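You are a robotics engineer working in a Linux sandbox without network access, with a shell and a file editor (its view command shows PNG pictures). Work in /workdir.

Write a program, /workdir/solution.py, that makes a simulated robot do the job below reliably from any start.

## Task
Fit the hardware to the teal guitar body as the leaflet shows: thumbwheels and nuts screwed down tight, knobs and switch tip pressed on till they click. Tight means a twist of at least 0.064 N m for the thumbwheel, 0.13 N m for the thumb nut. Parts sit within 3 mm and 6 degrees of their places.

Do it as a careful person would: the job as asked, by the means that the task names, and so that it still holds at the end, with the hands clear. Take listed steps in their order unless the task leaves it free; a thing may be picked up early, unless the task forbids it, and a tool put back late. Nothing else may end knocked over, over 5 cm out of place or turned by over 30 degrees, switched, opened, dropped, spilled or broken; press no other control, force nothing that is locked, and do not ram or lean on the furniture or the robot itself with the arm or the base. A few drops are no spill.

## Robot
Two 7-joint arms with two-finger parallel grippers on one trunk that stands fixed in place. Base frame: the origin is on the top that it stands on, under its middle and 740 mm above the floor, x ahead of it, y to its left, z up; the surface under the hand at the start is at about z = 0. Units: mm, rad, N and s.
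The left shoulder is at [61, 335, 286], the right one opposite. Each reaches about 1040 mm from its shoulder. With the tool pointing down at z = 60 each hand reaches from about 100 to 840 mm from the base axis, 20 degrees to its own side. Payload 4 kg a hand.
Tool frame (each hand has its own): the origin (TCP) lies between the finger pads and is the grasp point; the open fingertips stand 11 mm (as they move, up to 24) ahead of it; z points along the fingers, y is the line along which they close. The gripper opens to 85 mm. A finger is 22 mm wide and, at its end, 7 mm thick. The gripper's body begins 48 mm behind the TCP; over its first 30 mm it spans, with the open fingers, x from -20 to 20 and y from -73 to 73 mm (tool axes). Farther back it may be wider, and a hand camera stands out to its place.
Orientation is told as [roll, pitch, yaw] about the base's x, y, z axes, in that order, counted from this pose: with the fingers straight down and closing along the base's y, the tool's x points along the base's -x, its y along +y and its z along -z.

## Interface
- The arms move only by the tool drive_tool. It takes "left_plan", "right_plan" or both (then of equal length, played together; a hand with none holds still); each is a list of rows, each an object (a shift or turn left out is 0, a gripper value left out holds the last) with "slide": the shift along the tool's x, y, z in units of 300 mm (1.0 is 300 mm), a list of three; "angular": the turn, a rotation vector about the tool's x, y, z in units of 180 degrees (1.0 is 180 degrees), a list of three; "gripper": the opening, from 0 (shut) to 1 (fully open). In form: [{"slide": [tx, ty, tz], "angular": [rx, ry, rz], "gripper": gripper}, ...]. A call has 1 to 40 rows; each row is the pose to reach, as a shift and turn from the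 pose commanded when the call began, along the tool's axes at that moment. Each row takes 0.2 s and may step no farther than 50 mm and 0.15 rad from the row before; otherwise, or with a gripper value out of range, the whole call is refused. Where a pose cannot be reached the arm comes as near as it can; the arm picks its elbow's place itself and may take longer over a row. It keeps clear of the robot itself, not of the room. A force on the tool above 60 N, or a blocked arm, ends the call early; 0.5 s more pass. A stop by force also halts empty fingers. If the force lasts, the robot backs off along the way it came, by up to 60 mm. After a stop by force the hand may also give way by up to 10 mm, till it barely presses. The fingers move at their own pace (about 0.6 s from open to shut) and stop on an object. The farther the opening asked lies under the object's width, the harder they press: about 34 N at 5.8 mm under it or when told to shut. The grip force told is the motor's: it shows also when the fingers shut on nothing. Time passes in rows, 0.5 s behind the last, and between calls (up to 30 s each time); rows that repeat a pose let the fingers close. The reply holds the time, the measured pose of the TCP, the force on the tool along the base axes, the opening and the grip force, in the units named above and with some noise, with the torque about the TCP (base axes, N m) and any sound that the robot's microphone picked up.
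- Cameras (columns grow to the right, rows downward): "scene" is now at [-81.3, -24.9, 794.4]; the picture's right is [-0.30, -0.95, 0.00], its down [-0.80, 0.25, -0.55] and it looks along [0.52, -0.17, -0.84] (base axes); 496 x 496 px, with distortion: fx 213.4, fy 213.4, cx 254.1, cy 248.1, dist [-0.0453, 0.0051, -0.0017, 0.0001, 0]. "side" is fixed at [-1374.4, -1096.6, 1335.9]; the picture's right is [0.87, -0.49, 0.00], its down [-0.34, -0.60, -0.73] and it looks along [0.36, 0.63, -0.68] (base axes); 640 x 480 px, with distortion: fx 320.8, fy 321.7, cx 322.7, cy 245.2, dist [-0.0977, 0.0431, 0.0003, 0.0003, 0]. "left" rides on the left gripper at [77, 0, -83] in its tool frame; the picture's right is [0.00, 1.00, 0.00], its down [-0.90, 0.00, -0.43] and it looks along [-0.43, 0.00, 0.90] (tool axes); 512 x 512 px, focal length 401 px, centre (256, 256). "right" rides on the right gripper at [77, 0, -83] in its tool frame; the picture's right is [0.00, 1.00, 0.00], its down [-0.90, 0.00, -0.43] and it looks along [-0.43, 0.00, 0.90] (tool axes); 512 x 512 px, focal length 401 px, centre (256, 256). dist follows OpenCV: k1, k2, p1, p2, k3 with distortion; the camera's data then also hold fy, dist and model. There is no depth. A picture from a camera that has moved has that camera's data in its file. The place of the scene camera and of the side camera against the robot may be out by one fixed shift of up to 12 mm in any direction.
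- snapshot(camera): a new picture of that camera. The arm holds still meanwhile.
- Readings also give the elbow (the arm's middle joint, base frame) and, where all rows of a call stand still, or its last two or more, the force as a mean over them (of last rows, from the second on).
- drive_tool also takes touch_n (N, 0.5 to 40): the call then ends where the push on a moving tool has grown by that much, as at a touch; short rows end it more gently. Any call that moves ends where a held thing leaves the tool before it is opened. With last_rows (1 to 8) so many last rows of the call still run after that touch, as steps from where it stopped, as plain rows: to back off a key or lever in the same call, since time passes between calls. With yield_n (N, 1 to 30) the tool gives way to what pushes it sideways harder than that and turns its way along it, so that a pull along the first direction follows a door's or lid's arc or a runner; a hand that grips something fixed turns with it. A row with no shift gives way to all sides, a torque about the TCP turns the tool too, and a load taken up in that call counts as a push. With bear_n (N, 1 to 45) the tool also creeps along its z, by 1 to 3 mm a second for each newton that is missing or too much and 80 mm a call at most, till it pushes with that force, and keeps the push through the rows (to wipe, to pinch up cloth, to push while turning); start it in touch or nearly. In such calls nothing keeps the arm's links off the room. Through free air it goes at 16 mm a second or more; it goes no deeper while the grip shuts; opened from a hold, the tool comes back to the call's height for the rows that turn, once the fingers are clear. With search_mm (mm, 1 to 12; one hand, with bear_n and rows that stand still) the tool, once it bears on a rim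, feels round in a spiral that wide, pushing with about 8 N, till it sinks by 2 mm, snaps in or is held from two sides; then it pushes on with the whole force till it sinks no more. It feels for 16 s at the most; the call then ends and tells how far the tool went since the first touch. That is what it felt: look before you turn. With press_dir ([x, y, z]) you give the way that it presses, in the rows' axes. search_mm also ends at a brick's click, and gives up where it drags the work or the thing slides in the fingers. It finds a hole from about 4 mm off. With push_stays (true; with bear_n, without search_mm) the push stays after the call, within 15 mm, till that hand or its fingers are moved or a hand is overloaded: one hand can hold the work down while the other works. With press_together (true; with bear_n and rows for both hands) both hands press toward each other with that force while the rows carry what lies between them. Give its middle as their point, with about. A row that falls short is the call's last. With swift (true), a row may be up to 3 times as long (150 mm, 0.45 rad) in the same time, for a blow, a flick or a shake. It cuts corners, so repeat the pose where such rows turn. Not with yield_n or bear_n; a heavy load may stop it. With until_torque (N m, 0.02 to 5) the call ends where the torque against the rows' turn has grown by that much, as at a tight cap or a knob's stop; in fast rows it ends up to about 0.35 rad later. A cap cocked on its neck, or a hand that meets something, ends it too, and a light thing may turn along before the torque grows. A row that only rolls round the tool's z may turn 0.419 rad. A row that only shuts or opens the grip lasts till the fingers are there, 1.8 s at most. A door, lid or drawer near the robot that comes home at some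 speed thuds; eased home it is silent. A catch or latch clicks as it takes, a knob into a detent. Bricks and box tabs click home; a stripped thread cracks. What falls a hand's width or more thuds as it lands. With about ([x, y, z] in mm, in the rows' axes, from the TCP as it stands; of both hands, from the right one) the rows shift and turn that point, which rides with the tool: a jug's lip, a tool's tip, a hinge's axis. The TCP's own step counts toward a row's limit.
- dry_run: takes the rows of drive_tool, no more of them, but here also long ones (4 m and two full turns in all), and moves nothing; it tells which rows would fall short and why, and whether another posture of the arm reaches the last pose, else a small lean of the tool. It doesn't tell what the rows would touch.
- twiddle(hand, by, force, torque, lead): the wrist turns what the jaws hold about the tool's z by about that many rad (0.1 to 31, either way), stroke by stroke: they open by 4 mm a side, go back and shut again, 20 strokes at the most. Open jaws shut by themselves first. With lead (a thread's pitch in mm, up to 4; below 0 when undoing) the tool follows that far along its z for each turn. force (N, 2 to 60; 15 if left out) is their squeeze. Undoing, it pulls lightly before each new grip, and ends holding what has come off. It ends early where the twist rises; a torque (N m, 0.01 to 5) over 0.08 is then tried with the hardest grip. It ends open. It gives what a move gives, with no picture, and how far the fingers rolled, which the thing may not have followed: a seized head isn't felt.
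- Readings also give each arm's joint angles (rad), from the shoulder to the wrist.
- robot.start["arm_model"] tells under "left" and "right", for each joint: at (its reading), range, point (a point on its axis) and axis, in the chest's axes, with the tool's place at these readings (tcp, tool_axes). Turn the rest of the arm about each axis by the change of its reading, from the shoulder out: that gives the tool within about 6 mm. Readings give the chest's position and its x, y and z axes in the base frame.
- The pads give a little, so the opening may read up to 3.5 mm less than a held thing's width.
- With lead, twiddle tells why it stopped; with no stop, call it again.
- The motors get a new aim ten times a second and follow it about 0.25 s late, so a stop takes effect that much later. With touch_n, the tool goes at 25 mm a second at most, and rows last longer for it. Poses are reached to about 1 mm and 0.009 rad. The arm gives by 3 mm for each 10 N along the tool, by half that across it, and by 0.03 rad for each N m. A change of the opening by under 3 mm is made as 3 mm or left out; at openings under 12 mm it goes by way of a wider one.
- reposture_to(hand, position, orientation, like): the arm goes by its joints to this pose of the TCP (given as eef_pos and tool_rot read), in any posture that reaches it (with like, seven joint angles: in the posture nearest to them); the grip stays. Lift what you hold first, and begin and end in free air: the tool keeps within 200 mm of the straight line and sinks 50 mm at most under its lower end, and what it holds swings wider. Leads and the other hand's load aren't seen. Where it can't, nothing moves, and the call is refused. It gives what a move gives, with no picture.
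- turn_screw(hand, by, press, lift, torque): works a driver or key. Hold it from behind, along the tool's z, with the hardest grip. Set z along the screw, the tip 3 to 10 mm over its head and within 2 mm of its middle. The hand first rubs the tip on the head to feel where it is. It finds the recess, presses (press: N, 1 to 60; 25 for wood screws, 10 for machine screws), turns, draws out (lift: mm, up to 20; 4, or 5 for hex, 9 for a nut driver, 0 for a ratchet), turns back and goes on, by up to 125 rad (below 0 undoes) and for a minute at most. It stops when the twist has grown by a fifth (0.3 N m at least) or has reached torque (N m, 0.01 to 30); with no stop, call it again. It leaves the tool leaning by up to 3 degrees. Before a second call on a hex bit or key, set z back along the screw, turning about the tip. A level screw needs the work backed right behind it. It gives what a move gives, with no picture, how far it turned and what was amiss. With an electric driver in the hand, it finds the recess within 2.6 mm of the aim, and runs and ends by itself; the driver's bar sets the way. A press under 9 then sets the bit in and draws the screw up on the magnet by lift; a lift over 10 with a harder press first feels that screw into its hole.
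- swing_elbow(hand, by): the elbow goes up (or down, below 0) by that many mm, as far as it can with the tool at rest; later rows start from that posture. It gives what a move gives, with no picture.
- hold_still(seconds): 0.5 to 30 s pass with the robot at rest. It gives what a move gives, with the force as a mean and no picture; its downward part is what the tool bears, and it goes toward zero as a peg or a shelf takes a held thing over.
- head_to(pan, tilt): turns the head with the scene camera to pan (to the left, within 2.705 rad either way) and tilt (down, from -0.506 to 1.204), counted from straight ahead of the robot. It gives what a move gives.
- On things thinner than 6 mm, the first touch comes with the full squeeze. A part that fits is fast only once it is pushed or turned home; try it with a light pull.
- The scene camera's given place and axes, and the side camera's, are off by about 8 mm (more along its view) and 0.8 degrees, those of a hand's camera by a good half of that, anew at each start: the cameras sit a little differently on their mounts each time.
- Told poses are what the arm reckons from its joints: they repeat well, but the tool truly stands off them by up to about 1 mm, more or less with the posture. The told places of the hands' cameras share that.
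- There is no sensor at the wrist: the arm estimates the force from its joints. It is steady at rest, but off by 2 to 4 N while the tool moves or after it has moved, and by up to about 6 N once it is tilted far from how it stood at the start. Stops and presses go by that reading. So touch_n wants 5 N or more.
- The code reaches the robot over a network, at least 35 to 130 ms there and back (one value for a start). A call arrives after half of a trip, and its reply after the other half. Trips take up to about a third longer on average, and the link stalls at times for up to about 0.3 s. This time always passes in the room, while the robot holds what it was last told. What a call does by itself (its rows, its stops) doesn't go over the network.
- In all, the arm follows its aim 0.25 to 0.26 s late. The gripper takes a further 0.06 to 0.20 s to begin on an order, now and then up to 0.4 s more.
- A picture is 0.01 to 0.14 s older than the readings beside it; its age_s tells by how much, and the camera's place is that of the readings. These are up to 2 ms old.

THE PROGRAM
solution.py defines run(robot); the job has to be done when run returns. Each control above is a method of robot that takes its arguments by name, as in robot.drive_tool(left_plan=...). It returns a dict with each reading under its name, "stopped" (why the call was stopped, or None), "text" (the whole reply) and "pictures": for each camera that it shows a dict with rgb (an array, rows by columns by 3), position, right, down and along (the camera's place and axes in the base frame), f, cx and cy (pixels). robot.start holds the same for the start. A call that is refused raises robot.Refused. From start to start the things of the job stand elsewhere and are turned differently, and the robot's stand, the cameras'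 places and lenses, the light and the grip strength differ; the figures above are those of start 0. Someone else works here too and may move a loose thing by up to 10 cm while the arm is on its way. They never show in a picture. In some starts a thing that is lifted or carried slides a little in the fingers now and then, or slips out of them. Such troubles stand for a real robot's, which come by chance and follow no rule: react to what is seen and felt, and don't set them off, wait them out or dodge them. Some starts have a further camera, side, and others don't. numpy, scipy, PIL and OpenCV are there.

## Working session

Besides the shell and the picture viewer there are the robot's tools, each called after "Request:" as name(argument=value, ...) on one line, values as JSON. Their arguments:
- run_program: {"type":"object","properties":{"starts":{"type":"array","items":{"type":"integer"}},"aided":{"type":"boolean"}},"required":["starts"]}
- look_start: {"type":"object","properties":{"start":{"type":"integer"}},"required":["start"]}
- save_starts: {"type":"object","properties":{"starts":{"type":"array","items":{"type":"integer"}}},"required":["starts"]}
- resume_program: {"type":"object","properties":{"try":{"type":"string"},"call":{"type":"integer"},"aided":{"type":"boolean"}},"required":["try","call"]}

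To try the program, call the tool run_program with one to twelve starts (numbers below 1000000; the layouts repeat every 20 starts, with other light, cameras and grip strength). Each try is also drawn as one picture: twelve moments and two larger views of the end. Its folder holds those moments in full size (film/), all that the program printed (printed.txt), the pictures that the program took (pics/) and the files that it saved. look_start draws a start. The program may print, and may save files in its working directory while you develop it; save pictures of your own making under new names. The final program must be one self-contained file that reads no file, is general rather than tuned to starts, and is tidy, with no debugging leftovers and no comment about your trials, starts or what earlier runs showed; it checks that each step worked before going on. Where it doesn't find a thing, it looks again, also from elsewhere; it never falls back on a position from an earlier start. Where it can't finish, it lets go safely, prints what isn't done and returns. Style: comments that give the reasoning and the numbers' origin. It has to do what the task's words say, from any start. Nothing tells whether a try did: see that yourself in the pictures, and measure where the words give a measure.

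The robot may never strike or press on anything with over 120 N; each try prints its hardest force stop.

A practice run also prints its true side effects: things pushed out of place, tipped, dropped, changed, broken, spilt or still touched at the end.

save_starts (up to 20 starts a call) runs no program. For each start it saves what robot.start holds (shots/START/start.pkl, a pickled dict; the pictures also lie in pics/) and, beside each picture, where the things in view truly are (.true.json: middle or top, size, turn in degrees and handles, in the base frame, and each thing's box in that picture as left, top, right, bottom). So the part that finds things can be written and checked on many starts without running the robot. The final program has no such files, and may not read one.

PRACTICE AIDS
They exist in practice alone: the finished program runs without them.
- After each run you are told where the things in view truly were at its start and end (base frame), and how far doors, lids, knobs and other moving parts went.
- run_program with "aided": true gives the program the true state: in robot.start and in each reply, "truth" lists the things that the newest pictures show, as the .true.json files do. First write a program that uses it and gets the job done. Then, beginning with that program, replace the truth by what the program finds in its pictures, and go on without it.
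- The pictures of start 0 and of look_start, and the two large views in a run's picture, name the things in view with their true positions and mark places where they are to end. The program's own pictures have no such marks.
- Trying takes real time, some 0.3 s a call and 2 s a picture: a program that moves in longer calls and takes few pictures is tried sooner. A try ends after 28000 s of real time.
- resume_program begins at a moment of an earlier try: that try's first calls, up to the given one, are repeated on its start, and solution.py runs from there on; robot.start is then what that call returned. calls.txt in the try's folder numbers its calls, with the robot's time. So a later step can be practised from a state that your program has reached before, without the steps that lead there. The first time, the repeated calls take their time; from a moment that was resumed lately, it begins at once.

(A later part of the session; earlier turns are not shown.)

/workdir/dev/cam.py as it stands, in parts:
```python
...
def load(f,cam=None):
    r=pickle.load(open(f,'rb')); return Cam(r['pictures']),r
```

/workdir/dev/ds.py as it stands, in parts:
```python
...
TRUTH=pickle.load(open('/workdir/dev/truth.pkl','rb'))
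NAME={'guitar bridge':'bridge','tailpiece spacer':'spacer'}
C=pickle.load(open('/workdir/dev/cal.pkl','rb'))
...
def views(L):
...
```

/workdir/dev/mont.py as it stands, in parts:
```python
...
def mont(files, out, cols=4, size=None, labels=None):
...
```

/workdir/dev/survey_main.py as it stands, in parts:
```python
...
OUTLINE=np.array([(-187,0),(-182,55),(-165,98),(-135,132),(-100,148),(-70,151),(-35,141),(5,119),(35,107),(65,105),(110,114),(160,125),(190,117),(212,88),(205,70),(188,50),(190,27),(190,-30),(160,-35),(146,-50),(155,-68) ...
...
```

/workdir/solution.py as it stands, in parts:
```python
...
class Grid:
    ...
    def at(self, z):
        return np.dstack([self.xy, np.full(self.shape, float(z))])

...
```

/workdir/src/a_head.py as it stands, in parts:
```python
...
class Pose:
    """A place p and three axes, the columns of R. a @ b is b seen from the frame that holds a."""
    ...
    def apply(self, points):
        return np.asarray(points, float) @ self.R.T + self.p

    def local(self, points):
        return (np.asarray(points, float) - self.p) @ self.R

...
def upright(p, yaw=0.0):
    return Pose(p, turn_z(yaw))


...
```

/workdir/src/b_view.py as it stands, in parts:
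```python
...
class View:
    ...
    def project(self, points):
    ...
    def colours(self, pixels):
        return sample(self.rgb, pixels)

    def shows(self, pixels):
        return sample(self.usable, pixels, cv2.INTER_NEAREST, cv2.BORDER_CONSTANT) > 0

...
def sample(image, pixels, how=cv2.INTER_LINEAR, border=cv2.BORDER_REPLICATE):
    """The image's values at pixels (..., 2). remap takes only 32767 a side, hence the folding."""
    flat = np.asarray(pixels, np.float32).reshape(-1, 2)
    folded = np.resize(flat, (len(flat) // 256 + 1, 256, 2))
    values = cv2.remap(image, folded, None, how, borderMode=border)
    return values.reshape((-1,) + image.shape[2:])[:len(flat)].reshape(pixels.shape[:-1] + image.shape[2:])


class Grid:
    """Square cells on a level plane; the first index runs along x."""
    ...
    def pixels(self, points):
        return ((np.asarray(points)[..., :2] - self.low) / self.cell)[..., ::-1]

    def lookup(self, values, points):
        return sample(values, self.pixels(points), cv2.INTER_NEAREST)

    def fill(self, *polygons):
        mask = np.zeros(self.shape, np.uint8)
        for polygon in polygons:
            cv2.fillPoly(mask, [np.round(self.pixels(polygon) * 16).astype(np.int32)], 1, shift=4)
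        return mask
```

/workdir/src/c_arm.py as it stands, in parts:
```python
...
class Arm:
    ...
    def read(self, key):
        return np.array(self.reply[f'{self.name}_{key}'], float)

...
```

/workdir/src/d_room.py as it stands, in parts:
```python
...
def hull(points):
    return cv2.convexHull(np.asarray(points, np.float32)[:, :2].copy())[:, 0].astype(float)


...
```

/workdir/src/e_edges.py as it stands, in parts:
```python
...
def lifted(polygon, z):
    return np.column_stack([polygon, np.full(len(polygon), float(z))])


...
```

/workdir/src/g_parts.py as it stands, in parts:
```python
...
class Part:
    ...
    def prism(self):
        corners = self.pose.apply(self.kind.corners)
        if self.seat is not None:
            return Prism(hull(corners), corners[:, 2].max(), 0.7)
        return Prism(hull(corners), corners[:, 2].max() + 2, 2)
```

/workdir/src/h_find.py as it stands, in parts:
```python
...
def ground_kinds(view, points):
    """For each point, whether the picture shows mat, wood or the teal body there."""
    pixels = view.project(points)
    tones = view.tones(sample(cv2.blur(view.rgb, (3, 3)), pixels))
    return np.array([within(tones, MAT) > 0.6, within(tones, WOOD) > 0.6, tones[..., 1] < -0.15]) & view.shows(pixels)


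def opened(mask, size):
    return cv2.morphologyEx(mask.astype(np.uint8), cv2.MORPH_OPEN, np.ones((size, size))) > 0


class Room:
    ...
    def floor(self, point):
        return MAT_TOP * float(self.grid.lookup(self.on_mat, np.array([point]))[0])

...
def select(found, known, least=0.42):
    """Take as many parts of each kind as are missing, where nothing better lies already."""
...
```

```bash
cd /workdir; cat src/g_parts.py src/h_find.py
```

```text
# ---------------------------------------------------------------- the parts

# Bounds on View.tones (light, warm, lime). Steel mirrors the room, so its light varies most.
STEEL = (0.1, -0.15, -0.06), (1.6, 0.25, 0.06)
GOLD = (0.0, 0.7, 0.2), (1.6, 2.2, 0.7)
BLACK = (-1.3, -0.1, -0.05), (0.6, 0.28, 0.06)
MIXED = (-0.2, -0.15, -0.06), (1.6, 0.9, 0.25)      # steel with gold on it
WHITE = (0.7, -0.05, -0.04), (1.5, 0.2, 0.05)
CREAM = (0.6, 0.22, 0.04), (1.4, 0.55, 0.16)
ORANGE = (-0.4, 0.85, -0.15), (1.0, 2.2, 0.17)
MAT = (-0.9, -0.12, -0.04), (0.7, 0.11, 0.04)
WOOD = (-0.4, 0.4, 0.02), (1.0, 0.72, 0.12)


def within(tones, bounds):
    """1 inside the bounds, falling to 0 outside."""
    beyond = np.maximum(0, np.maximum(bounds[0] - tones, tones - bounds[1]))
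    return np.exp(-((beyond / [0.15, 0.08, 0.04]) ** 2).sum(-1))


class Posture:
    """One way for a part to lie: what shows from above, in a level frame under its middle."""

    def __init__(self, kind, polygons, height, period, offset=Pose()):
        self.kind, self.height, self.period = kind, height, period
        self.offset = offset        # the part's own frame
        self.edges = join(rim(polygon, height) for polygon in polygons)
        grid = Grid((-65, -65), (65, 65), 0.5)
        inside = grid.fill(polygons[0])
        self.face = grid.at(height)[cv2.erode(inside - grid.fill(*polygons[1:]), np.ones((5, 5))) > 0][::7]
        self.around = grid.at(0)[cv2.dilate(inside, np.ones((33, 33))) > cv2.dilate(inside, np.ones((29, 29)))][::23]


class Kind:
    """A sort of part. Its frame has the origin under its middle and, once fitted, the body's axes."""

    def __init__(self, name, paint, outline, height, period, seats, entry, low, holes=(), marks=(), rest=0.0):
        self.name, self.paint, self.outline, self.height = name, paint, outline, height
        self.period = period        # the turn after which it looks the same; 0 for a round one
        self.seats = [Pose(seat) for seat in seats]     # where it belongs, in the body's frame
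        self.entry = entry          # how high over the body it first meets what it slides over or into
        self.low = low              # how far above its underside the fingertips end
        self.rest = rest            # how high above the table it is kept
        self.marks = np.array([[*mark.mean(0), height] for mark in marks])
        self.radius = np.linalg.norm(outline, axis=1).max()
        self.corners = np.vstack([lifted(outline, 0), lifted(outline, height)])
        self.edges = join([solid(outline, 0, height), *(rim(polygon, height) for polygon in [*holes, *marks])])
        self.standing = Posture(self, [outline, *holes, *marks], height, period)
        self.lying = None
        if not period and not rest:
            self.lying = Posture(self, [box(height, 2 * self.radius)], self.radius, math.pi,
                                 Pose((-height / 2, 0, self.radius), turn_y(math.pi / 2)))

    def alike(self):
        """The turns that leave it as it is."""
        return [upright((0, 0, 0), yaw) for yaw in np.arange(0, 6.28, self.period or math.pi / 12)]


def bores(diameter, *places):
    return [circle(diameter, *at, corners=12) for at in places or [(0, 0)]]


POLES = [circle(5, x, y, 8) for x in (-9, 9) for y in range(-25, 26, 10)]
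SADDLES = [box(5.4, 8.6, 0, 10.4 * (k - 2.5)) for k in range(6)]
GUARD_OUTLINE = np.array([(-56, 2), (-40, -19), (30, -25), (54, -20), (43, 22), (-54, 22)], float)

WHEEL = Kind('thumbwheel', STEEL, circle(19), 8, 0, [(*at, 2) for at in POSTS], 20, 1.3, bores(5.2))
BRIDGE = Kind('bridge', MIXED, box(14, 88), 9, math.pi, [(-41, 0, 10)], 20, 1.5,
              bores(5.8, (0, -37), (0, 37)), SADDLES)
SPACER = Kind('spacer', BLACK, circle(16), 8, 0, [(*at, 0) for at in STUDS], 30, 1.6, bores(6.6))
TAILPIECE = Kind('tailpiece', STEEL, box(18, 102), 12, math.pi, [(-91, 0, 8)], 30, 2, bores(6.8, (0, -41), (0, 41)))
NUT = Kind('thumb nut', GOLD, circle(19), 12, 0, [(*at, 20) for at in STUDS], 30, 3, bores(6.2))
BLACK_PICKUP = Kind('bridge pickup', BLACK, box(38, 70), 22, math.pi, [(0, 0, -13)], 0, 14.5, marks=POLES)
SILVER_PICKUP = Kind('neck pickup', STEEL, box(38, 70), 22, math.pi, [(97, 0, -13)], 0, 14.5, marks=POLES)
RING = Kind('pickup ring', CREAM, box(48, 92), 8, math.pi, [(0, 0, 0), (97, 0, 0)], 9, 1.6, [box(39.5, 71.7)])
GUARD = Kind('pickguard', WHITE, GUARD_OUTLINE, 3, 2 * math.pi, [(82, -72, 6)], 13.5, -1,
             bores(5.3, (-30, 0), (30, -3)), rest=12)
SWITCH_RING = Kind('switch ring', BLACK, circle(33), 3, 0, [(*SWITCH, 0)], 6, -0.7, [circle(13)], rest=12)
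TIP = Kind('switch tip', ORANGE, circle(12), 16, 0, [(*SWITCH, 10)], 20, 4)
TONE_KNOB = Kind('tone knob', BLACK, circle(25), 16, 0, [(*at, 2) for at in POTS[2:]], 13.5, 3)
VOLUME_KNOB = Kind('volume knob', CREAM, circle(25), 16, 0, [(*at, 2) for at in POTS[:2]], 13.5, 3)
LEAFLET_ORDER = [WHEEL, BRIDGE, SPACER, TAILPIECE, NUT, BLACK_PICKUP, SILVER_PICKUP, RING, GUARD, SWITCH_RING,
                 TIP, TONE_KNOB, VOLUME_KNOB]


class Part:
    def __init__(self, kind, pose):
        self.kind, self.pose = kind, pose
        self.seat = None        # set once it is fitted

    @property
    def middle(self):
        return self.pose.apply(UP * self.kind.height / 2)

    @property
    def lies(self):
        return abs(self.pose.R[2, 2]) < 0.5

    def prism(self):
        corners = self.pose.apply(self.kind.corners)
        if self.seat is not None:
            return Prism(hull(corners), corners[:, 2].max(), 0.7)
        return Prism(hull(corners), corners[:, 2].max() + 2, 2)


# ---------------------------------------------------------------- the table and what stands on it

def ground_kinds(view, points):
    """For each point, whether the picture shows mat, wood or the teal body there."""
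    pixels = view.project(points)
    tones = view.tones(sample(cv2.blur(view.rgb, (3, 3)), pixels))
    return np.array([within(tones, MAT) > 0.6, within(tones, WOOD) > 0.6, tones[..., 1] < -0.15]) & view.shows(pixels)


def opened(mask, size):
    return cv2.morphologyEx(mask.astype(np.uint8), cv2.MORPH_OPEN, np.ones((size, size))) > 0


class Room:
    """The room above the table. Whatever a camera has looked through onto bare ground is free;
    the rest is taken as filled, up to a little over the leaflet's 265 mm."""
    CELL, LEVELS = 6, 47

    def __init__(self, views, body, prisms):
        self.grid = grid = Grid((-120, body.p[1] - 800), (900, body.p[1] + 800), self.CELL)
        ground = grid.at(MAT_TOP / 2)
        mat, wood, _ = np.sum([ground_kinds(view, ground) for view in views], 0)
        shown = np.sum([view.shows(view.project(ground)) for view in views], 0)
        outline = body.apply(lifted(OUTLINE, 0))
        # Dark grey is mat only if it joins the ground round the body: shade looks just the same.
        pieces, _ = ndimage.label(opened((2 * mat > shown) | (cv2.dilate(grid.fill(outline), np.ones((7, 7))) > 0), 5))
        on_mat = (pieces == grid.lookup(pieces.astype(np.float32), body.p[None])[0]) & (2 * mat > shown)
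        self.mat = cv2.boxPoints(cv2.minAreaRect(grid.xy[on_mat].astype(np.float32)))
        self.on_mat = grid.fill(self.mat)
        table = hull(np.vstack([grid.xy[opened(wood > 0, 5)], self.mat]))
        self.wall = table[:, 0].max()
        heights = np.min([self.carve(view, [Prism(outline, BODY_TOP), *prisms]) for view in views], 0)
        # The robot's own feet, which stand before x = 130, and the parts have their exact shapes instead.
        tall = opened((heights > 30) & (grid.fill(table) > 0) & (ground[..., 0] > 130), 3)
        # A holder of wood passes for table, so things get a low, wide foot.
        foot = cv2.dilate(tall.astype(np.uint8), cv2.getStructuringElement(cv2.MORPH_ELLIPSE, (5, 5)))
        self.heights = np.where(tall, heights, 30 * foot)
        free = self.heights[..., None] <= np.arange(self.LEVELS + 30) * self.CELL
        self.space = ndimage.distance_transform_edt(free) * self.CELL
        level = (self.on_mat == 1) & (mat > 0), (self.on_mat == 0) & (wood > 0) & (ground[..., 0] > 130)
        self.flat = sum(ndimage.distance_transform_edt(ndimage.binary_fill_holes(area) & (foot == 0)
                                                       & (self.on_mat == 1 - k)) for k, area in enumerate(level)) * self.CELL

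    def bare(self, view, grid):
        mat, wood, _ = ground_kinds(view, grid.at(MAT_TOP / 2))
        return wood | mat & (grid.fill(self.mat) > 0)

    def carve(self, view, prisms):
        """For each cell, the lowest height at which this camera looks past it at the ground."""
        grid, eye = self.grid, view.camera.p

        def cast(xy, z):
            return eye[:2] + (xy - eye[:2]) * eye[2] / max(eye[2] - z, 1)

        known = grid.fill(*(hull(np.vstack([prism.polygon, cast(prism.polygon, prism.top)])) for prism in prisms[1:]),
                          prisms[0].polygon, cast(prisms[0].polygon, prisms[0].top))
        passable = (self.bare(view, grid) | (known > 0) & view.shows(view.project(grid.at(0)))).astype(np.uint8)
        heights = np.full(grid.shape, self.LEVELS * self.CELL)
        for z in range((self.LEVELS - 1) * self.CELL, -1, -self.CELL):
            if z < eye[2] - 40:
                heights[sample(passable, grid.pixels(cast(grid.xy, z)), cv2.INTER_NEAREST, cv2.BORDER_CONSTANT) > 0] = z
        return heights

    def floor(self, point):
        return MAT_TOP * float(self.grid.lookup(self.on_mat, np.array([point]))[0])

    def gaps(self, centres, radii):
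        cells = (centres - [*self.grid.low, 0]) / self.CELL
        space = ndimage.map_coordinates(self.space, np.moveaxis(cells, -1, 0), order=1, mode='nearest')
        return np.minimum(space - self.CELL, self.wall - centres[..., 0]) - radii


# ---------------------------------------------------------------- finding parts

def propose(field, grid, posture):
    """Where the edges in a field of directions run like the posture's, as (score, place, yaw)."""
    shrink = 2 if posture.kind.radius > 20 else 1
    field = cv2.resize(field, None, fx=1 / shrink, fy=1 / shrink, interpolation=cv2.INTER_AREA)
    (rows, columns, _), half = field.shape, math.ceil(60 / shrink)
    # The field's rows run along x, so an edge at the angle a to x has the doubled angle pi - 2a there.
    agreement = [np.pad(cv2.transform(field, 100 * np.array([[-math.cos(a), math.sin(a)]])).astype(np.int16), half)
                 for a in np.arange(16) * math.pi / 8]
    yaws = np.arange(0, posture.period or 0.01, math.pi / (20 * shrink))
    sums = np.zeros((len(yaws), rows, columns), np.int16)
    for total, yaw in zip(sums, yaws):
        edges = posture.edges.moved(upright((0, 0, 0), yaw))
        bins = np.round(np.arctan2(edges.tangents[:, 1], edges.tangents[:, 0]) * 16 / math.pi).astype(int) % 16
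        for direction, (i, j) in zip(bins, np.round(edges.points[:, :2] / shrink).astype(int) + half):
            total += agreement[direction][i:i + rows, j:j + columns]
    best = sums.max(0) / (100 * len(posture.edges.points))
    peaks = np.argwhere((best >= cv2.dilate(best, np.ones((9, 9)))) & (best > (0.3 if posture.period else 0.45)))
    return [(best[i, j], grid.low + shrink * np.array([i, j]) + (shrink - 1) / 2, yaws[sums[:, i, j].argmax()])
            for i, j in peaks]


def paint_fits(view, posture, frame):
    """0 to 1: whether the picture has the part's colours there."""
    kind = posture.kind
    colours = view.colours(view.project(frame.apply(posture.face)))
    tones = view.tones(np.median(colours, 0))
    fit = within(tones, kind.paint)
    # Under a lamp's glare gold turns as white as steel; such a picture tells little.
    if np.median(colours[:, 1]) > 235 and kind.paint in (STEEL, GOLD):
        fit = max(fit, 0.8)
    if kind in (BLACK_PICKUP, SILVER_PICKUP):
        # Black shines too, so the poles decide: steel on the black one, gold on the silver one.
        lighter = view.tones(np.median(view.colours(view.project(frame.apply(kind.marks))), 0))[0] > tones[0] + 0.15
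        fit = within(tones, (BLACK[0], STEEL[1])) * (lighter == (kind is BLACK_PICKUP))
    return float(fit)


def sightings(view, postures, room, floor):
    """What may be parts in these postures on a floor of this height, as (score, posture, frame)."""
    grid, fields = view.footprint(), {}
    bare = (room.bare(view, grid) if floor < 10 else ground_kinds(view, grid.at(floor))[2]).astype(np.uint8)
    for posture in postures:
        foot = floor + posture.kind.rest * (floor < 10)
        z = 4 * round((foot + posture.height) / 4)
        if z not in fields:
            pixels = view.project(grid.at(z))
            # Wood grain stays under 2.5 levels a mm.
            fields[z] = directions(view.colours(pixels), 0.8, 2.5) * view.shows(pixels)[..., None]
        for _, place, yaw in sorted(propose(fields[z], grid, posture), key=lambda p: -p[0])[:25]:
            frame = upright([*place, foot], yaw)
            # Parts lie on bare ground, unlike their pictures on the leaflet and the knobs of other things.
            free = min(1.0, grid.lookup(bare, frame.apply(posture.around)).mean() / 0.5)
            if free * paint_fits(view, posture, frame) > 0.4:
                frame, match = locate([view], posture.kind.edges.moved(posture.offset), [frame],
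                                      [1, 1, 0, 0, 0, 0.05 * bool(posture.period)])
                yield match[0] * free * paint_fits(view, posture, frame), posture, frame


def search(views, postures, room, floor=1.0):
    """Join the sightings of several pictures to parts, as (score, part), the best first."""
    groups = []
    for number, view in enumerate(views):
        for score, posture, frame in sorted(sightings(view, postures, room, floor), key=lambda s: -s[0]):
            group = next((g for g in groups if g[0] is posture and np.linalg.norm(g[1].p - frame.p) < 8), None)
            if group is None:
                groups.append([posture, frame, {number: score}])
            else:
                if score > max(group[2].values()):
                    group[1] = frame
                group[2].setdefault(number, score)
    found = []
    for posture, frame, scores in groups:
        # A part may be hidden in the other pictures, but a second sighting makes it surer.
        first, second = sorted([*scores.values(), 0], reverse=True)[:2]
        found.append((0.75 * first + 0.25 * max(second, first / 2), Part(posture.kind, frame @ posture.offset)))
    return sorted(found, key=lambda item: -item[0])


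def select(found, known, least=0.42):
    """Take as many parts of each kind as are missing, where nothing better lies already."""
    parts = list(known)
    for score, part in found:
        missing = len(part.kind.seats) > sum(other.kind is part.kind for other in parts)
        core = part.middle + 0.8 * (part.pose.apply(part.kind.corners) - part.middle)
        points = np.vstack([core, part.middle]) * [1, 1, 0]
        if score > least and missing and not any(other.prism().gaps(points, 0.01).min() < 0 for other in parts):
            parts.append(part)
    return parts[len(known):]
```

```bash
cd /workdir; ls dev runs shots | head -150; cat dev/ds.py dev/t_find2.py dev/survey_main.py dev/mont.py
```

```text
dev:
ba0.npy
ba0.py
ba1.npy
ba1.py
base.py
bodies.pkl
cal.pkl
cam.py
ds.py
ex1.py
ex2.py
ex3.py
ex4.py
ex5.py
ex6.py
find.pkl
maps.py
mont.py
outline.py
parts0.py
posts0.py
posts1.py
pp.py
prop.pkl
survey_main.py
t1.py
t10.py
t11.py
t12.py
t2.py
t3.py
t4.py
t5.py
t6.py
t7.py
t8.py
t9.py
t_cal.py
t_find.py
t_find2.py
t_prop.py
t_prop2.py
truth.pkl
v

runs:
002_start0
003_start0
004_start0
005_start0
006_start0
007_start0
008_start0
009_start10
009_start12
009_start17
009_start7
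010_start0
010_start1
010_start10
010_start11
010_start2
010_start3
010_start4
010_start5
010_start6
010_start7
010_start8
010_start9
011_start10
011_start12
011_start13
011_start14
011_start15
011_start16
011_start17
011_start18
011_start19
011_start8

shots:
0
1
10
11
12
13
14
15
16
17
18
19
2
3
4
5
6
7
8
9
import pickle,glob,sys,time,numpy as np
sys.path.insert(0,'/workdir/dev')
exec(''.join(open(f).read() for f in sorted(glob.glob('/workdir/src/*.py'))))
cv2.setNumThreads(1)
np.set_printoptions(suppress=True,linewidth=200,precision=2)
def dataset(L):
    f=f'/workdir/runs/011_start{L}/data.pkl' if L in (8,10) or L>=12 else f'/workdir/runs/010_start{L}/data.pkl'
    return pickle.load(open(f,'rb'))
TRUTH=pickle.load(open('/workdir/dev/truth.pkl','rb'))
NAME={'guitar bridge':'bridge','tailpiece spacer':'spacer'}
C=pickle.load(open('/workdir/dev/cal.pkl','rb'))
def mkview(x,m,w=85):
    v=View(x['pic']).remount(m)
    for c in hand_corners(w): v.hide(Pose(x['p'],x['R']).apply(c))
    return v
def views(L):
    d=dataset(L); out=[]
    for a in ('left','right'):
        if (L,a) in C:
            m,p,y=C[L,a]
            V=[mkview(x,m) for x in d['data'] if x['tag']=='survey' and x['arm']==a]
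            g=mat_colour(V,upright(p,y))
            for v in V: v.grey=g
            out+=V
    return out
from ds import *
from mont import *
R=pickle.load(open('dev/find.pkl','rb')); K={k.name:k for k in LEAFLET_ORDER}
tiles=[];lab=[]
def crop(L,p,l):
    V=[v for v in views(L) if v.shows(v.project(p[None]))[0]]; V.sort(key=lambda v:np.linalg.norm((v.camera.p-p)[:2]))
    for v in (V+V)[:2]:
        g=np.stack(np.meshgrid(np.arange(130)-65,np.arange(130)-65),-1)*.6+v.project(p)
        tiles.append(np.clip(sample(v.rgb,g,cv2.INTER_CUBIC),0,255).astype(np.uint8)[...,::-1]); lab.append(f'{L} {l}')
low={}
for L in range(20):
    F=[(s,Part(K[n],Pose(p,Rm))) for s,n,p,Rm in R[L]]; sc={id(p):s for s,p in F}
    P=select(F,[]); o=[]
    for t in TRUTH[L]:
        n=NAME.get(t['name'],t['name'])
        if n in K and not((L,'right') not in C and t['centre'][1]<C[L,'left'][1][1]) and not any(p.kind.name==n and np.linalg.norm(p.middle[:2]-t['centre'][:2])<9 for p in P):
            c=[round(s,2) for s,p in F if p.kind.name==n and np.linalg.norm(p.middle[:2]-t['centre'][:2])<9]
            o.append(f'MISS {n} {c}'); crop(L,np.array(t['centre']),'miss '+n)
    for p in P:
        tr=[t for t in TRUTH[L] if NAME.get(t['name'],t['name'])==p.kind.name]
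        if not any(np.linalg.norm(p.middle[:2]-t['centre'][:2])<9 for t in tr) and (len(tr)==len(p.kind.seats) or sc[id(p)]<.55): o.append(f'FALSE? {p.kind.name} {sc[id(p)]:.2f}'); crop(L,p.middle,'f? '+p.kind.name)
        else: low.setdefault(p.kind.name,[]).append(round(float(sc[id(p)]),2))
    nxt=[(round(float(s),2),p.kind.name) for s,p in F if p not in P and all(np.linalg.norm(p.middle-q.middle)>q.kind.radius+5 for q in P)][:2]
    print(L,len(P),o,'next',nxt)
for n,v in low.items(): print(n,sorted(v)[:4],np.median(v))
if tiles: mont(tiles[:72],'dev/v/a.png',12,None,lab)


import pickle
OUTLINE=np.array([(-187,0),(-182,55),(-165,98),(-135,132),(-100,148),(-70,151),(-35,141),(5,119),(35,107),(65,105),(110,114),(160,125),(190,117),(212,88),(205,70),(188,50),(190,27),(190,-30),(160,-35),(146,-50),(155,-68),(178,-82),(182,-98),(165,-112),(120,-112),(65,-105),(30,-111),(-10,-132),(-45,-148),(-80,-152),(-120,-141),(-160,-106),(-181,-58)],float)
RECESSES=[box(39.3,71.2),box(39.3,71.2,97),box(61.8,53.7,159)]
HIGH_Z=300
def spot_body(view,grid,yaws):
    px=view.project(grid.at(46)); r,g,b=np.moveaxis(view.colours(px),-1,0)
    teal=(g>1.15*r+3)&(b>1.03*r); bright=np.minimum(r,b)>np.median(g[teal]) if teal.any() else teal
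    ev=(np.where(teal,1.0,np.where(bright,0.0,-1.0))*view.shows(px)).astype(np.float32)
    t=Grid((-260,-260),(260+grid.cell/2,260+grid.cell/2),grid.cell); best=(-9,)
    for a in yaws:
        R=turn_z(a)[:2,:2]; m=t.fill(OUTLINE@R.T); k=int(40/grid.cell)|1
        T=1.5*m-.5*cv2.dilate(m,np.ones((k,k)))-4.0*t.fill(*[c@R.T for c in RECESSES])
        sc=cv2.filter2D(ev,-1,(T/m.sum()).astype(np.float32),borderType=cv2.BORDER_CONSTANT)
        i=np.unravel_index(sc.argmax(),sc.shape)
        if sc[i]>best[0]: best=(sc[i],upright([*grid.xy[i],46],a))
    return best
ARMS=[];WALL=[900]
def clear(arm,poses):
    P,r=arm.balls(poses,hand_balls(85))
    obs=ROBOT_FEET+MAST+[a for a in ARMS if a is not arm][0].as_obstacles()
    return np.minimum(np.min([(o.distance(P)-r).min(1) for o in obs],0),(WALL[0]-P[...,0]-r).min(1))
LOG=open('log.txt','w')
def log(*a): print(*a,file=LOG,flush=True)
def tidy(arm):
    J=arm.read('joint angles')
    if abs(J[2])>.9 and J[1]>0:
        t=arm.reply['time']; arm.reply=arm.robot.swing_elbow(hand=arm.name,by=300); 
        log('  swing',J,arm.read('joint angles'),'dt',arm.reply['time']-t,np.round(arm.pose.gap(arm.aim),3),arm.reply['stopped'],arm.reply['text'].split('\n')[0][:100],arm.reply['text'].split('\n')[-1][:100]); arm.rest()
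    J=arm.read('joint angles')
    if abs(J[2])>1.3 or J[1]<-.1:
        p=arm.polar(arm.aim); g=arm.from_polar([radius_for(0,HIGH_Z+23),p[1],HIGH_Z,0,0,np.clip(p[5],-2,2)])
        t=arm.reply['time']
        try:
            e=Rotation.from_matrix(g.R@np.diag([-1.,1,-1])).as_euler('xyz')
            arm.reply=arm.robot.reposture_to(hand=arm.name,position=g.p.tolist(),orientation=e.tolist(),like=arm.joints_for(g)); arm.rest()
            log('  reposture',J,arm.read('joint angles').round(2),'dt',arm.reply['time']-t)
        except arm.robot.Refused as e: log('  reposture refused',J,e)
def go(arm,goal,height):
    tidy(arm)
    for rows in arm.routes(goal,height):
        c=clear(arm,[arm.aim]+rows)
        if c.min()>min(10,c[0]-3,c[-1]-3) and arm.can_follow(rows):
            st=arm.drive(rows+[goal]*3,FULL_OPEN)
            log(arm.name,'t',arm.reply['time'],'rows',len(rows),'stop',st,'p',goal.p.round(),'J',arm.read('joint angles').round(2),'vs',np.round(arm.joints_for(goal),2),'elbow off',(arm.read('elbow')-arm.elbow_for(goal)[1]).round(),'err',np.round(arm.pose.gap(goal),3))
            return True
        log('  route refused',round(c.min()),arm.robot.dry_run(**arm.plan(rows[::-math.ceil(len(rows)/40)][::-1]))['text'][:160])
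    return False
def view_pose(target,dist,heading,lean):
    R=tool_axes(heading,lean); along=R@turn_y(-CAMERA_TILT-.12)[:,2]
    return Pose(target-dist*along-R@CAMERA_AT,R)
def park(arm):
    go(arm,arm.from_polar([470,arm.side*1.1,330,0,0,0]),HIGH_Z)
DATA=[]
def shot(arm,tag):
    r=arm.robot.snapshot(camera=arm.name); DATA.append(dict(tag=tag,arm=arm.name,pic=r['pictures'][arm.name],p=arm.pose.p,R=arm.pose.R,w=arm.width,truth=r.get('truth')))
def best(arm,C):
    C=[(c+arm.strain(g),g) for c,g in C]; C=[x for x in C if x[0]<99]
    if not C: return []
    cl=clear(arm,[g for _,g in C])
    return sorted([(c+max(0,50-k)/50,g) for (c,g),k in zip(C,cl) if k>10],key=lambda x:x[0])
def run(robot):
    np.set_printoptions(suppress=True,linewidth=200)
    L,Rr=Arm(robot,'left'),Arm(robot,'right'); ARMS[:]=[L,Rr]
    sc,body=spot_body(View(robot.start['pictures']['scene']),Grid((0,-800),(800,800),5),np.radians(np.arange(-180,180,4)))
    log('body',sc,body.p,body.yaw); WALL[0]=body.p[0]+350
    park(Rr)
    for arm,us in ((L,(-370,-170,0)),(Rr,(440,260))):
        spots=[]
        for k,u in enumerate(us):
            vs=[230,0,-230] if u else [0]
            spots+=[body.apply([u,v,-46]) for v in (vs if k%2==0 else vs[::-1])]
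        for t in spots:
            C=[]
            for h in np.arange(16)*math.pi/8:
                for lean in (-.3,-.15,0,.2,.4,.6,.8):
                    g=view_pose(t,370,h,lean); g=view_pose(t,370+(HIGH_Z-g.p[2])/math.cos(lean-CAMERA_TILT-.12),h,lean)
                    C.append((abs(lean-.45)*2+abs(arm.polar(g)[5]-arm.polar(arm.aim)[5])*.2,g))
            for _,g in best(arm,C)[:3]:
                if go(arm,g,HIGH_Z): shot(arm,'survey'); break
            else: log('no view of',t.round())
        t=body.apply([60,0,0])
        for roll,lean,dist in ((-1.9,0,200),(-1.3,.5,230),(-.6,0,170),(0,.5,200),(.6,0,240),(1.3,.5,200),(1.9,0,190)):
            C=[]
            for h in np.arange(24)*math.pi/12:
                for l in (-.2,0,.25,.5):
                    g=view_pose(t,dist,h,l); C.append((2*abs(arm.polar(g)[5]-roll)+2*abs(l-lean),g))
            for c,g in best(arm,C)[:2]:
                if c<2.5 and go(arm,g,130 if arm.aim.p[2]<250 else 200): shot(arm,'calib'); break
            else: log('no calib view',roll)
        park(arm)
    pickle.dump(dict(body=(body.p,body.yaw),data=DATA,scene=robot.start['pictures']['scene']),open('data.pkl','wb'))
import sys, cv2, numpy as np
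def mont(files, out, cols=4, size=None, labels=None):
    ims=[cv2.imread(f) if isinstance(f,str) else f for f in files]
    if size: ims=[cv2.resize(i,(size,int(size*i.shape[0]/i.shape[1])),interpolation=cv2.INTER_AREA if size<i.shape[1] else cv2.INTER_CUBIC) for i in ims]
    h=max(i.shape[0] for i in ims); w=max(i.shape[1] for i in ims)
    rows=(len(ims)+cols-1)//cols
    M=np.zeros((rows*h,cols*w,3),np.uint8)
    for k,i in enumerate(ims):
        i=i.copy()
        if labels: cv2.putText(i,str(labels[k]),(3,14),0,0.45,(0,255,255),1)
        M[k//cols*h:k//cols*h+i.shape[0],k%cols*w:k%cols*w+i.shape[1]]=i
    cv2.imwrite(out,M)
if __name__=='__main__':
    import os
    mont(sys.argv[4:],sys.argv[1],int(sys.argv[2]),int(sys.argv[3]) or None,[os.path.basename(f) for f in sys.argv[4:]])
```

View /workdir/start0/pics/000_scene.png

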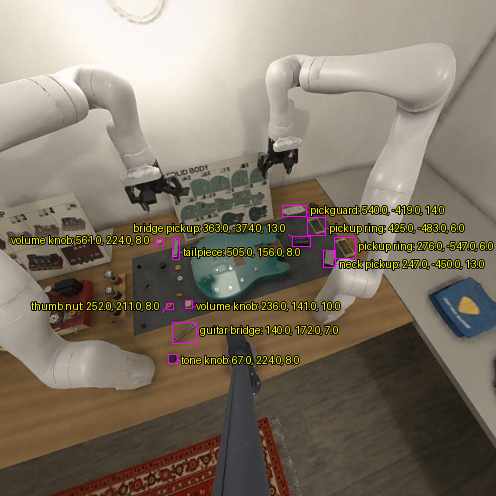

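```bash
cd /workdir; cat > dev/t_x.py <<'E'
from ds import *
from mont import *
for t in TRUTH[0]: print({k:(np.round(v,1).tolist() if not isinstance(v,(str,dict)) and k not in('handles',) else v) for k,v in t.items() if k not in('box',)})
print(C[0,'left'])
V=views(0)
mont([v.rgb.astype(np.uint8)[...,::-1] for v in V[:13]],'dev/v/a.png',4,330,list(range(13)))
E
python dev/t_x.py
```

```text
{'name': 'tailpiece spacer', 'centre': [461.0, 319.0, 6.0], 'size': [16.0, 16.0, 8.0], 'yaw': -39.0, 'tilt': 0, 'foot_top_z': [2.0, 10.0]}
{'name': 'guitar bridge', 'centre': [140.0, 172.0, 7.0], 'size': [14.0, 88.0, 13.0], 'yaw': 22.0, 'tilt': 0, 'foot_top_z': [0.0, 13.0]}
{'name': 'tailpiece', 'centre': [505.0, 156.0, 8.0], 'size': [18.0, 102.0, 12.0], 'yaw': -102.0, 'tilt': 0, 'foot_top_z': [2.0, 14.0]}
{'name': 'neck pickup', 'centre': [247.0, -450.0, 13.0], 'size': [38.0, 70.0, 22.0], 'yaw': 56.0, 'tilt': 0, 'foot_top_z': [2.0, 24.0]}
{'name': 'pickup ring', 'centre': [276.0, -547.0, 6.0], 'size': [48.0, 92.0, 8.0], 'yaw': -90.0, 'tilt': 0, 'foot_top_z': [2.0, 10.0]}
{'name': 'bridge pickup', 'centre': [363.0, -374.0, 13.0], 'size': [38.0, 70.0, 22.0], 'yaw': -17.0, 'tilt': 0, 'foot_top_z': [2.0, 24.0]}
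{'name': 'pickup ring', 'centre': [425.0, -483.0, 6.0], 'size': [48.0, 92.0, 8.0], 'yaw': 90.0, 'tilt': 0, 'foot_top_z': [2.0, 10.0]}
{'name': 'pickguard', 'centre': [540.0, -419.0, 14.0], 'size': [110.0, 47.0, 3.0], 'yaw': -88.0, 'tilt': 0, 'foot_top_z': [12.0, 15.0]}
{'name': 'switch ring', 'centre': [543.0, -520.0, 14.0], 'size': [33.0, 33.0, 3.0], 'yaw': -88.0, 'tilt': 0, 'foot_top_z': [12.0, 15.0]}
{'name': 'thumbwheel', 'centre': [352.0, 159.0, 6.0], 'size': [19.0, 19.0, 8.0], 'yaw': -35.0, 'tilt': 0, 'foot_top_z': [2.0, 10.0]}
{'name': 'thumbwheel', 'centre': [357.0, 286.0, 6.0], 'size': [19.0, 19.0, 8.0], 'yaw': 158.0, 'tilt': 0, 'foot_top_z': [2.0, 10.0]}
{'name': 'thumb nut', 'centre': [252.0, 211.0, 8.0], 'size': [19.0, 19.0, 12.0], 'yaw': -153.0, 'tilt': 0, 'foot_top_z': [2.0, 14.0]}
{'name': 'thumb nut', 'centre': [402.0, 160.0, 8.0], 'size': [19.0, 19.0, 12.0], 'yaw': -138.0, 'tilt': 0, 'foot_top_z': [2.0, 14.0]}
{'name': 'volume knob', 'centre': [236.0, 141.0, 10.0], 'size': [25.0, 25.0, 16.0], 'yaw': 156.0, 'tilt': 0, 'foot_top_z': [2.0, 18.0]}
{'name': 'volume knob', 'centre': [561.0, 224.0, 8.0], 'size': [25.0, 25.0, 16.0], 'yaw': 147.0, 'tilt': 0, 'foot_top_z': [0.0, 16.0]}
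{'name': 'tone knob', 'centre': [67.0, 224.0, 8.0], 'size': [25.0, 25.0, 16.0], 'yaw': 11.0, 'tilt': 0, 'foot_top_z': [0.0, 16.0]}
(array([ 0.41,  3.09, -6.4 , -0.01,  0.01, -0.  ]), array([348.39, -88.85,  45.59]), -1.5669473332131738)
```

View /workdir/dev/v/a.png

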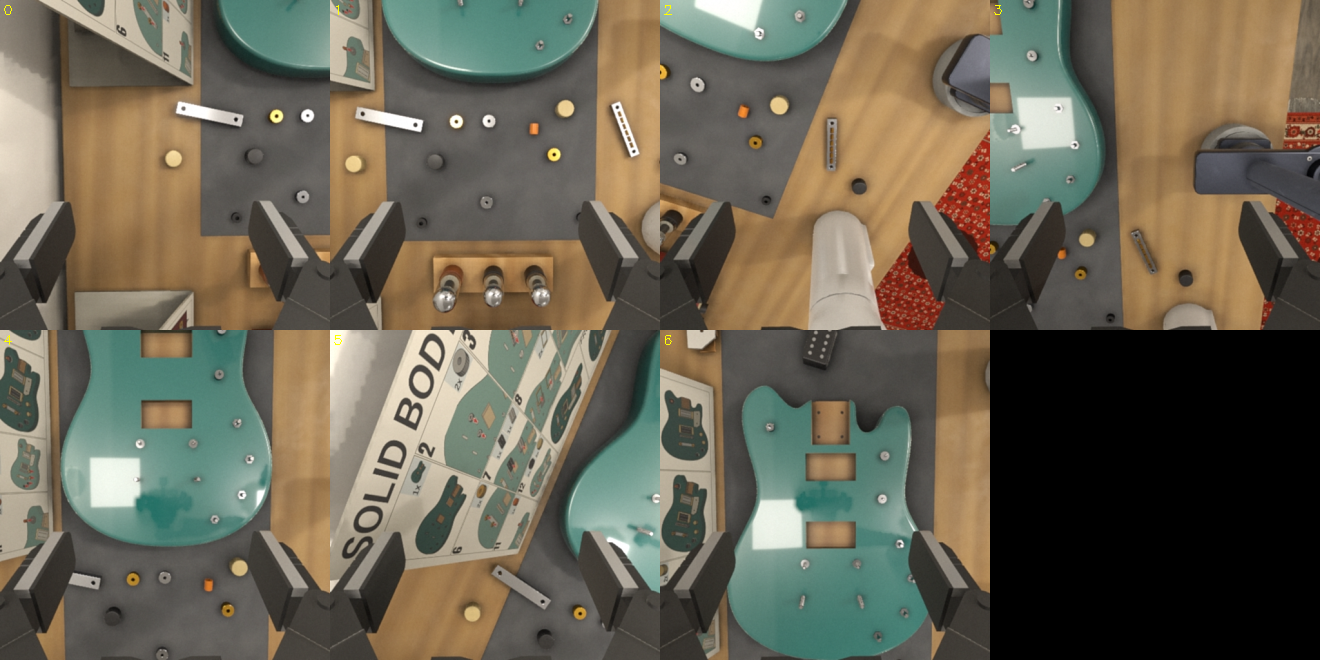

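```bash
cd /workdir; cat > dev/t_x.py <<'E'
from ds import *
from mont import *
K={k.name:k for k in LEAFLET_ORDER}
U=[]
for L in range(20):
    m,p,y=C[L,'left']; b=upright(p,y)
    for t in TRUTH[L]:
        if NAME.get(t['name'],t['name']) in K: U.append(b.local(t['centre'])[:2])
        elif L<3: print(L,t['name'],b.local(t['centre']),t['size'])
U=np.array(U); print(np.sort(U[:,0])[[0,1,2,3,-4,-3,-2,-1]],np.sort(U[:,1])[[0,1,2,3,-4,-3,-2,-1]])
T=[];lab=[]
for L in (0,3,5,9,13,16):
    m,p,y=C[L,'left']; b=upright(p,y)
    V=[v for v in views(L) if v.shows(v.project(b.apply([[-500,0,-46]])))[0]]
    for v in V[:2]:
        g=Grid(b.apply([-500,0,0])[:2]-[200,110],b.apply([-500,0,0])[:2]+[200,190],1.5)
        rgb=v.colours(v.project(g.at(1))); mat,wood,teal=ground_kinds(v,g.at(1))
        im=np.clip(rgb,0,255).astype(np.uint8)[...,::-1]
        mk=np.dstack([mat,wood,teal]).astype(np.uint8)*255
        T.append(np.vstack([im.transpose(1,0,2),mk.transpose(1,0,2)])); lab.append(L)
mont(T,'dev/v/a.png',6,220,lab)
E
python dev/t_x.py
```

```text
[-462.   -454.96 -432.56 -432.07  486.55  488.01  490.29  512.47] [-299.53 -289.62 -286.03 -284.49  282.83  283.95  297.48  307.99]
```

View /workdir/dev/v/a.png

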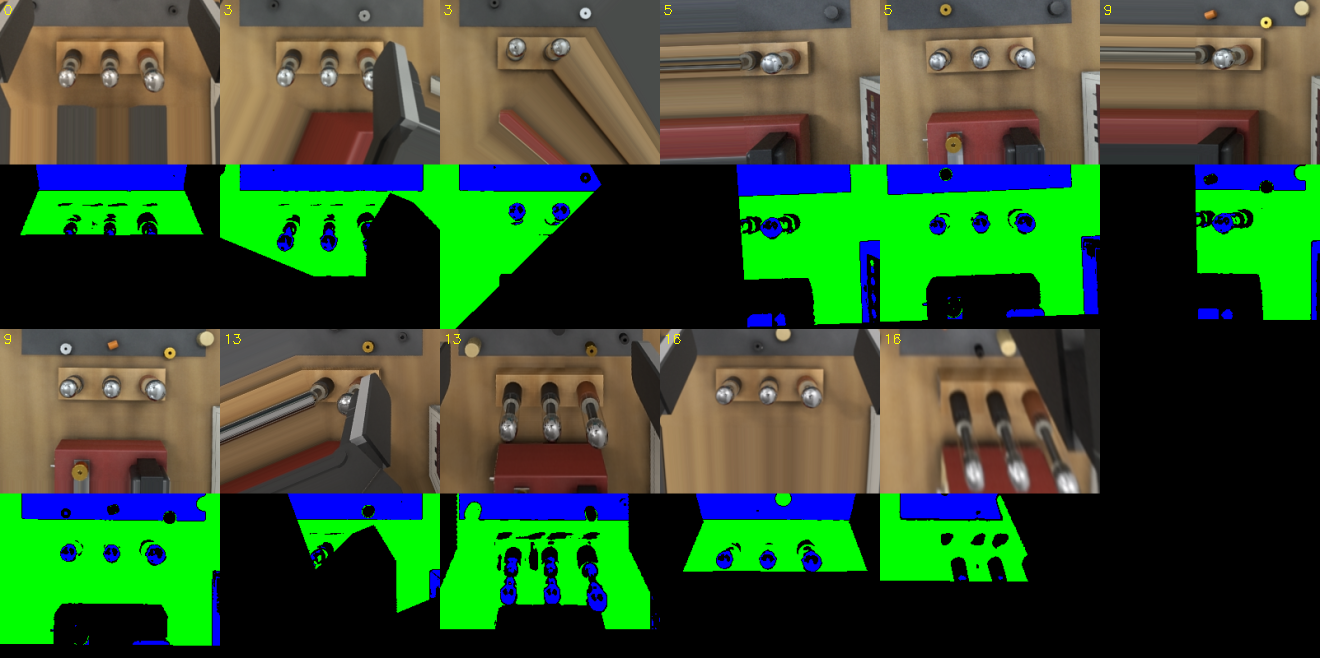

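```bash
cd /workdir; python - <<'E'
s=open('src/h_find.py').read()
a=s.index('def opened('); b=s.index('    def floor(self')
s=s[:a]+'''def shaped(mask, operation, size):
    """A morphological operation with a disc that is size cells wide."""
    disc = cv2.getStructuringElement(cv2.MORPH_ELLIPSE, (size, size))
    return cv2.morphologyEx(mask.astype(np.uint8), operation, disc) > 0


class Room:
    """The room above the table. Whatever a camera has looked through onto bare ground is free;
    the rest is taken as filled, up to a little over the leaflet's 265 mm."""
    CELL, LEVELS = 6, 47

    def __init__(self, views, body, prisms):
        self.grid = grid = Grid((-120, body.p[1] - 800), (900, body.p[1] + 800), self.CELL)
        ground = grid.at(MAT_TOP / 2)
        mat, wood, _ = np.sum([ground_kinds(view, ground) for view in views], 0)
        shown = np.sum([view.shows(view.project(ground)) for view in views], 0)
        outline = body.apply(lifted(OUTLINE, 0))
        guitar = shaped(grid.fill(outline), cv2.MORPH_DILATE, 7)
        # Dark grey is mat only if it joins the ground round the body: shade looks just the same.
        pieces, _ = ndimage.label(shaped((2 * mat > shown) | guitar, cv2.MORPH_OPEN, 7))
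        on_mat = (pieces == grid.lookup(pieces.astype(np.float32), body.p[None])[0]) & (2 * mat > shown)
        self.mat = cv2.boxPoints(cv2.minAreaRect(grid.xy[on_mat].astype(np.float32)))
        self.on_mat = grid.fill(self.mat)
        table = hull(np.vstack([grid.xy[shaped(wood > 0, cv2.MORPH_OPEN, 5)], self.mat]))
        self.wall = table[:, 0].max()
        heights = np.min([self.carve(view, outline, prisms) for view in views], 0)
        # The body, the parts and the robot's own feet, which stand before x = 130, have exact shapes instead.
        tall = (heights > 30) & (grid.fill(table) > 0) & (ground[..., 0] > 130) & (grid.fill(outline) == 0)
        tall = shaped(tall, cv2.MORPH_OPEN, 3)
        # A holder of wood passes for table, so things get a low, wide foot.
        foot = shaped(tall, cv2.MORPH_DILATE, 5)
        self.heights = np.where(tall, heights, 30 * foot)
        free = self.heights[..., None] <= np.arange(self.LEVELS + 30) * self.CELL
        self.space = ndimage.distance_transform_edt(free) * self.CELL
        level = (self.on_mat == 1) & (mat > 0), (self.on_mat == 0) & (wood > 0) & (ground[..., 0] > 130)
        self.flat = sum(ndimage.distance_transform_edt(ndimage.binary_fill_holes(area) & ~foot & (self.on_mat == 1 - k))
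                        for k, area in enumerate(level)) * self.CELL

    def bare(self, view, grid):
        mat, wood, _ = ground_kinds(view, grid.at(MAT_TOP / 2))
        return wood | mat & (grid.fill(self.mat) > 0)

    def carve(self, view, outline, prisms):
        """For each cell, the lowest height at which this camera looks past it at the ground."""
        grid, eye = self.grid, view.camera.p
        fine = Grid(grid.low, grid.xy[-1, -1], 3)

        def cast(xy, z):
            return eye[:2] + (xy[..., :2] - eye[:2]) * eye[2] / max(eye[2] - z, 1)

        parts = fine.fill(*(hull(np.vstack([prism.polygon, cast(prism.polygon, prism.top)])) for prism in prisms))
        guitar = shaped(fine.fill(outline, cast(outline, BODY_TOP)), cv2.MORPH_DILATE, 5)
        shown = view.shows(view.project(fine.at(0)))
        strange = shown & ~(self.bare(view, fine) | guitar & ground_kinds(view, fine.at(0))[2])
        # Glass and print have gaps that pass for ground: specks go, then gaps are closed and a margin is added.
        strange = shaped(strange & ~shaped(parts, cv2.MORPH_DILATE, 5), cv2.MORPH_OPEN, 3)
        strange = shaped(shaped(strange, cv2.MORPH_CLOSE, 13), cv2.MORPH_DILATE, 3)
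        passable = (shaped(shown, cv2.MORPH_ERODE, 5) & ~strange).astype(np.uint8)
        heights = np.full(grid.shape, self.LEVELS * self.CELL)
        for z in range((self.LEVELS - 1) * self.CELL, -1, -self.CELL):
            if z < eye[2] - 40:
                heights[sample(passable, fine.pixels(cast(grid.xy, z)), cv2.INTER_NEAREST, cv2.BORDER_CONSTANT) > 0] = z
        return heights

'''+s[b:]
open('src/h_find.py','w').write(s)
E
cat dev/t_find.py
cat > dev/t_room.py <<'E'
from ds import *
from mont import *
R=pickle.load(open('dev/find.pkl','rb')); K={k.name:k for k in LEAFLET_ORDER}
T=[];lab=[]
for L in range(20):
    F=[(s,Part(K[n],Pose(p,Rm))) for s,n,p,Rm in R[L]]; P=select(F,[])
    m,p,y=C[L,'left']; b=upright(p,y); t=time.time()
    room=Room(views(L),b,[q.prism() for q in P])
    im=cv2.applyColorMap(np.clip(room.heights*255/282,0,255).astype(np.uint8),cv2.COLORMAP_JET); im[room.heights==0]=40
    im[(room.on_mat>0)&(room.heights==0)]=80
    for q in P: im[room.grid.fill(q.prism().polygon)>0]=255
    im[room.grid.fill(b.apply(lifted(OUTLINE,0)))>0]=(150,150,0)
    T.append(im[150:10:-1,::-1].copy()); lab.append(L)
print(time.time()-t)
mont(T,'dev/v/b.png',4,400,lab)
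E
python dev/t_room.py
```

```text
from ds import *
def one(L):
    t=time.time(); V=views(L); b=upright(*C[L,'left'][1:]); room=Room(V,b,[]); t1=time.time()-t
    R=search(V,[k.lying if k is TIP else k.standing for k in LEAFLET_ORDER],room)
    P=select(R,[]); room=Room(V,b,[p.prism() for p in P])
    im=cv2.applyColorMap(np.clip(room.heights*.9,0,255).astype(np.uint8),cv2.COLORMAP_JET); im[room.heights==0]=(np.clip(room.flat*4,0,255)[room.heights==0,None]*[.7,.7,.7])
    im=cv2.resize(im,None,fx=1.5,fy=1.5,interpolation=cv2.INTER_NEAREST)
    for poly,c in [(room.mat,(0,255,0)),(b.apply(lifted(OUTLINE,0)),(255,255,0))]+[(p.prism().polygon,(255,0,255)) for p in P]: cv2.polylines(im,[np.round((room.grid.pixels(poly)+.5)*1.5).astype(np.int32)],True,c)
    return [(s,p.kind.name,p.pose.p,p.pose.R) for s,p in R],t1,np.ascontiguousarray(im[::-1,::-1])
if __name__=='__main__':
    from multiprocessing import Pool
    from mont import mont
    R=Pool(2).map(one,range(20)); print([round(r[1]) for r in R]); pickle.dump([r[0] for r in R],open('dev/find.pkl','wb'))
    mont([r[2] for r in R],'dev/v/b.png',4,None,range(20))
1.7410447597503662
```

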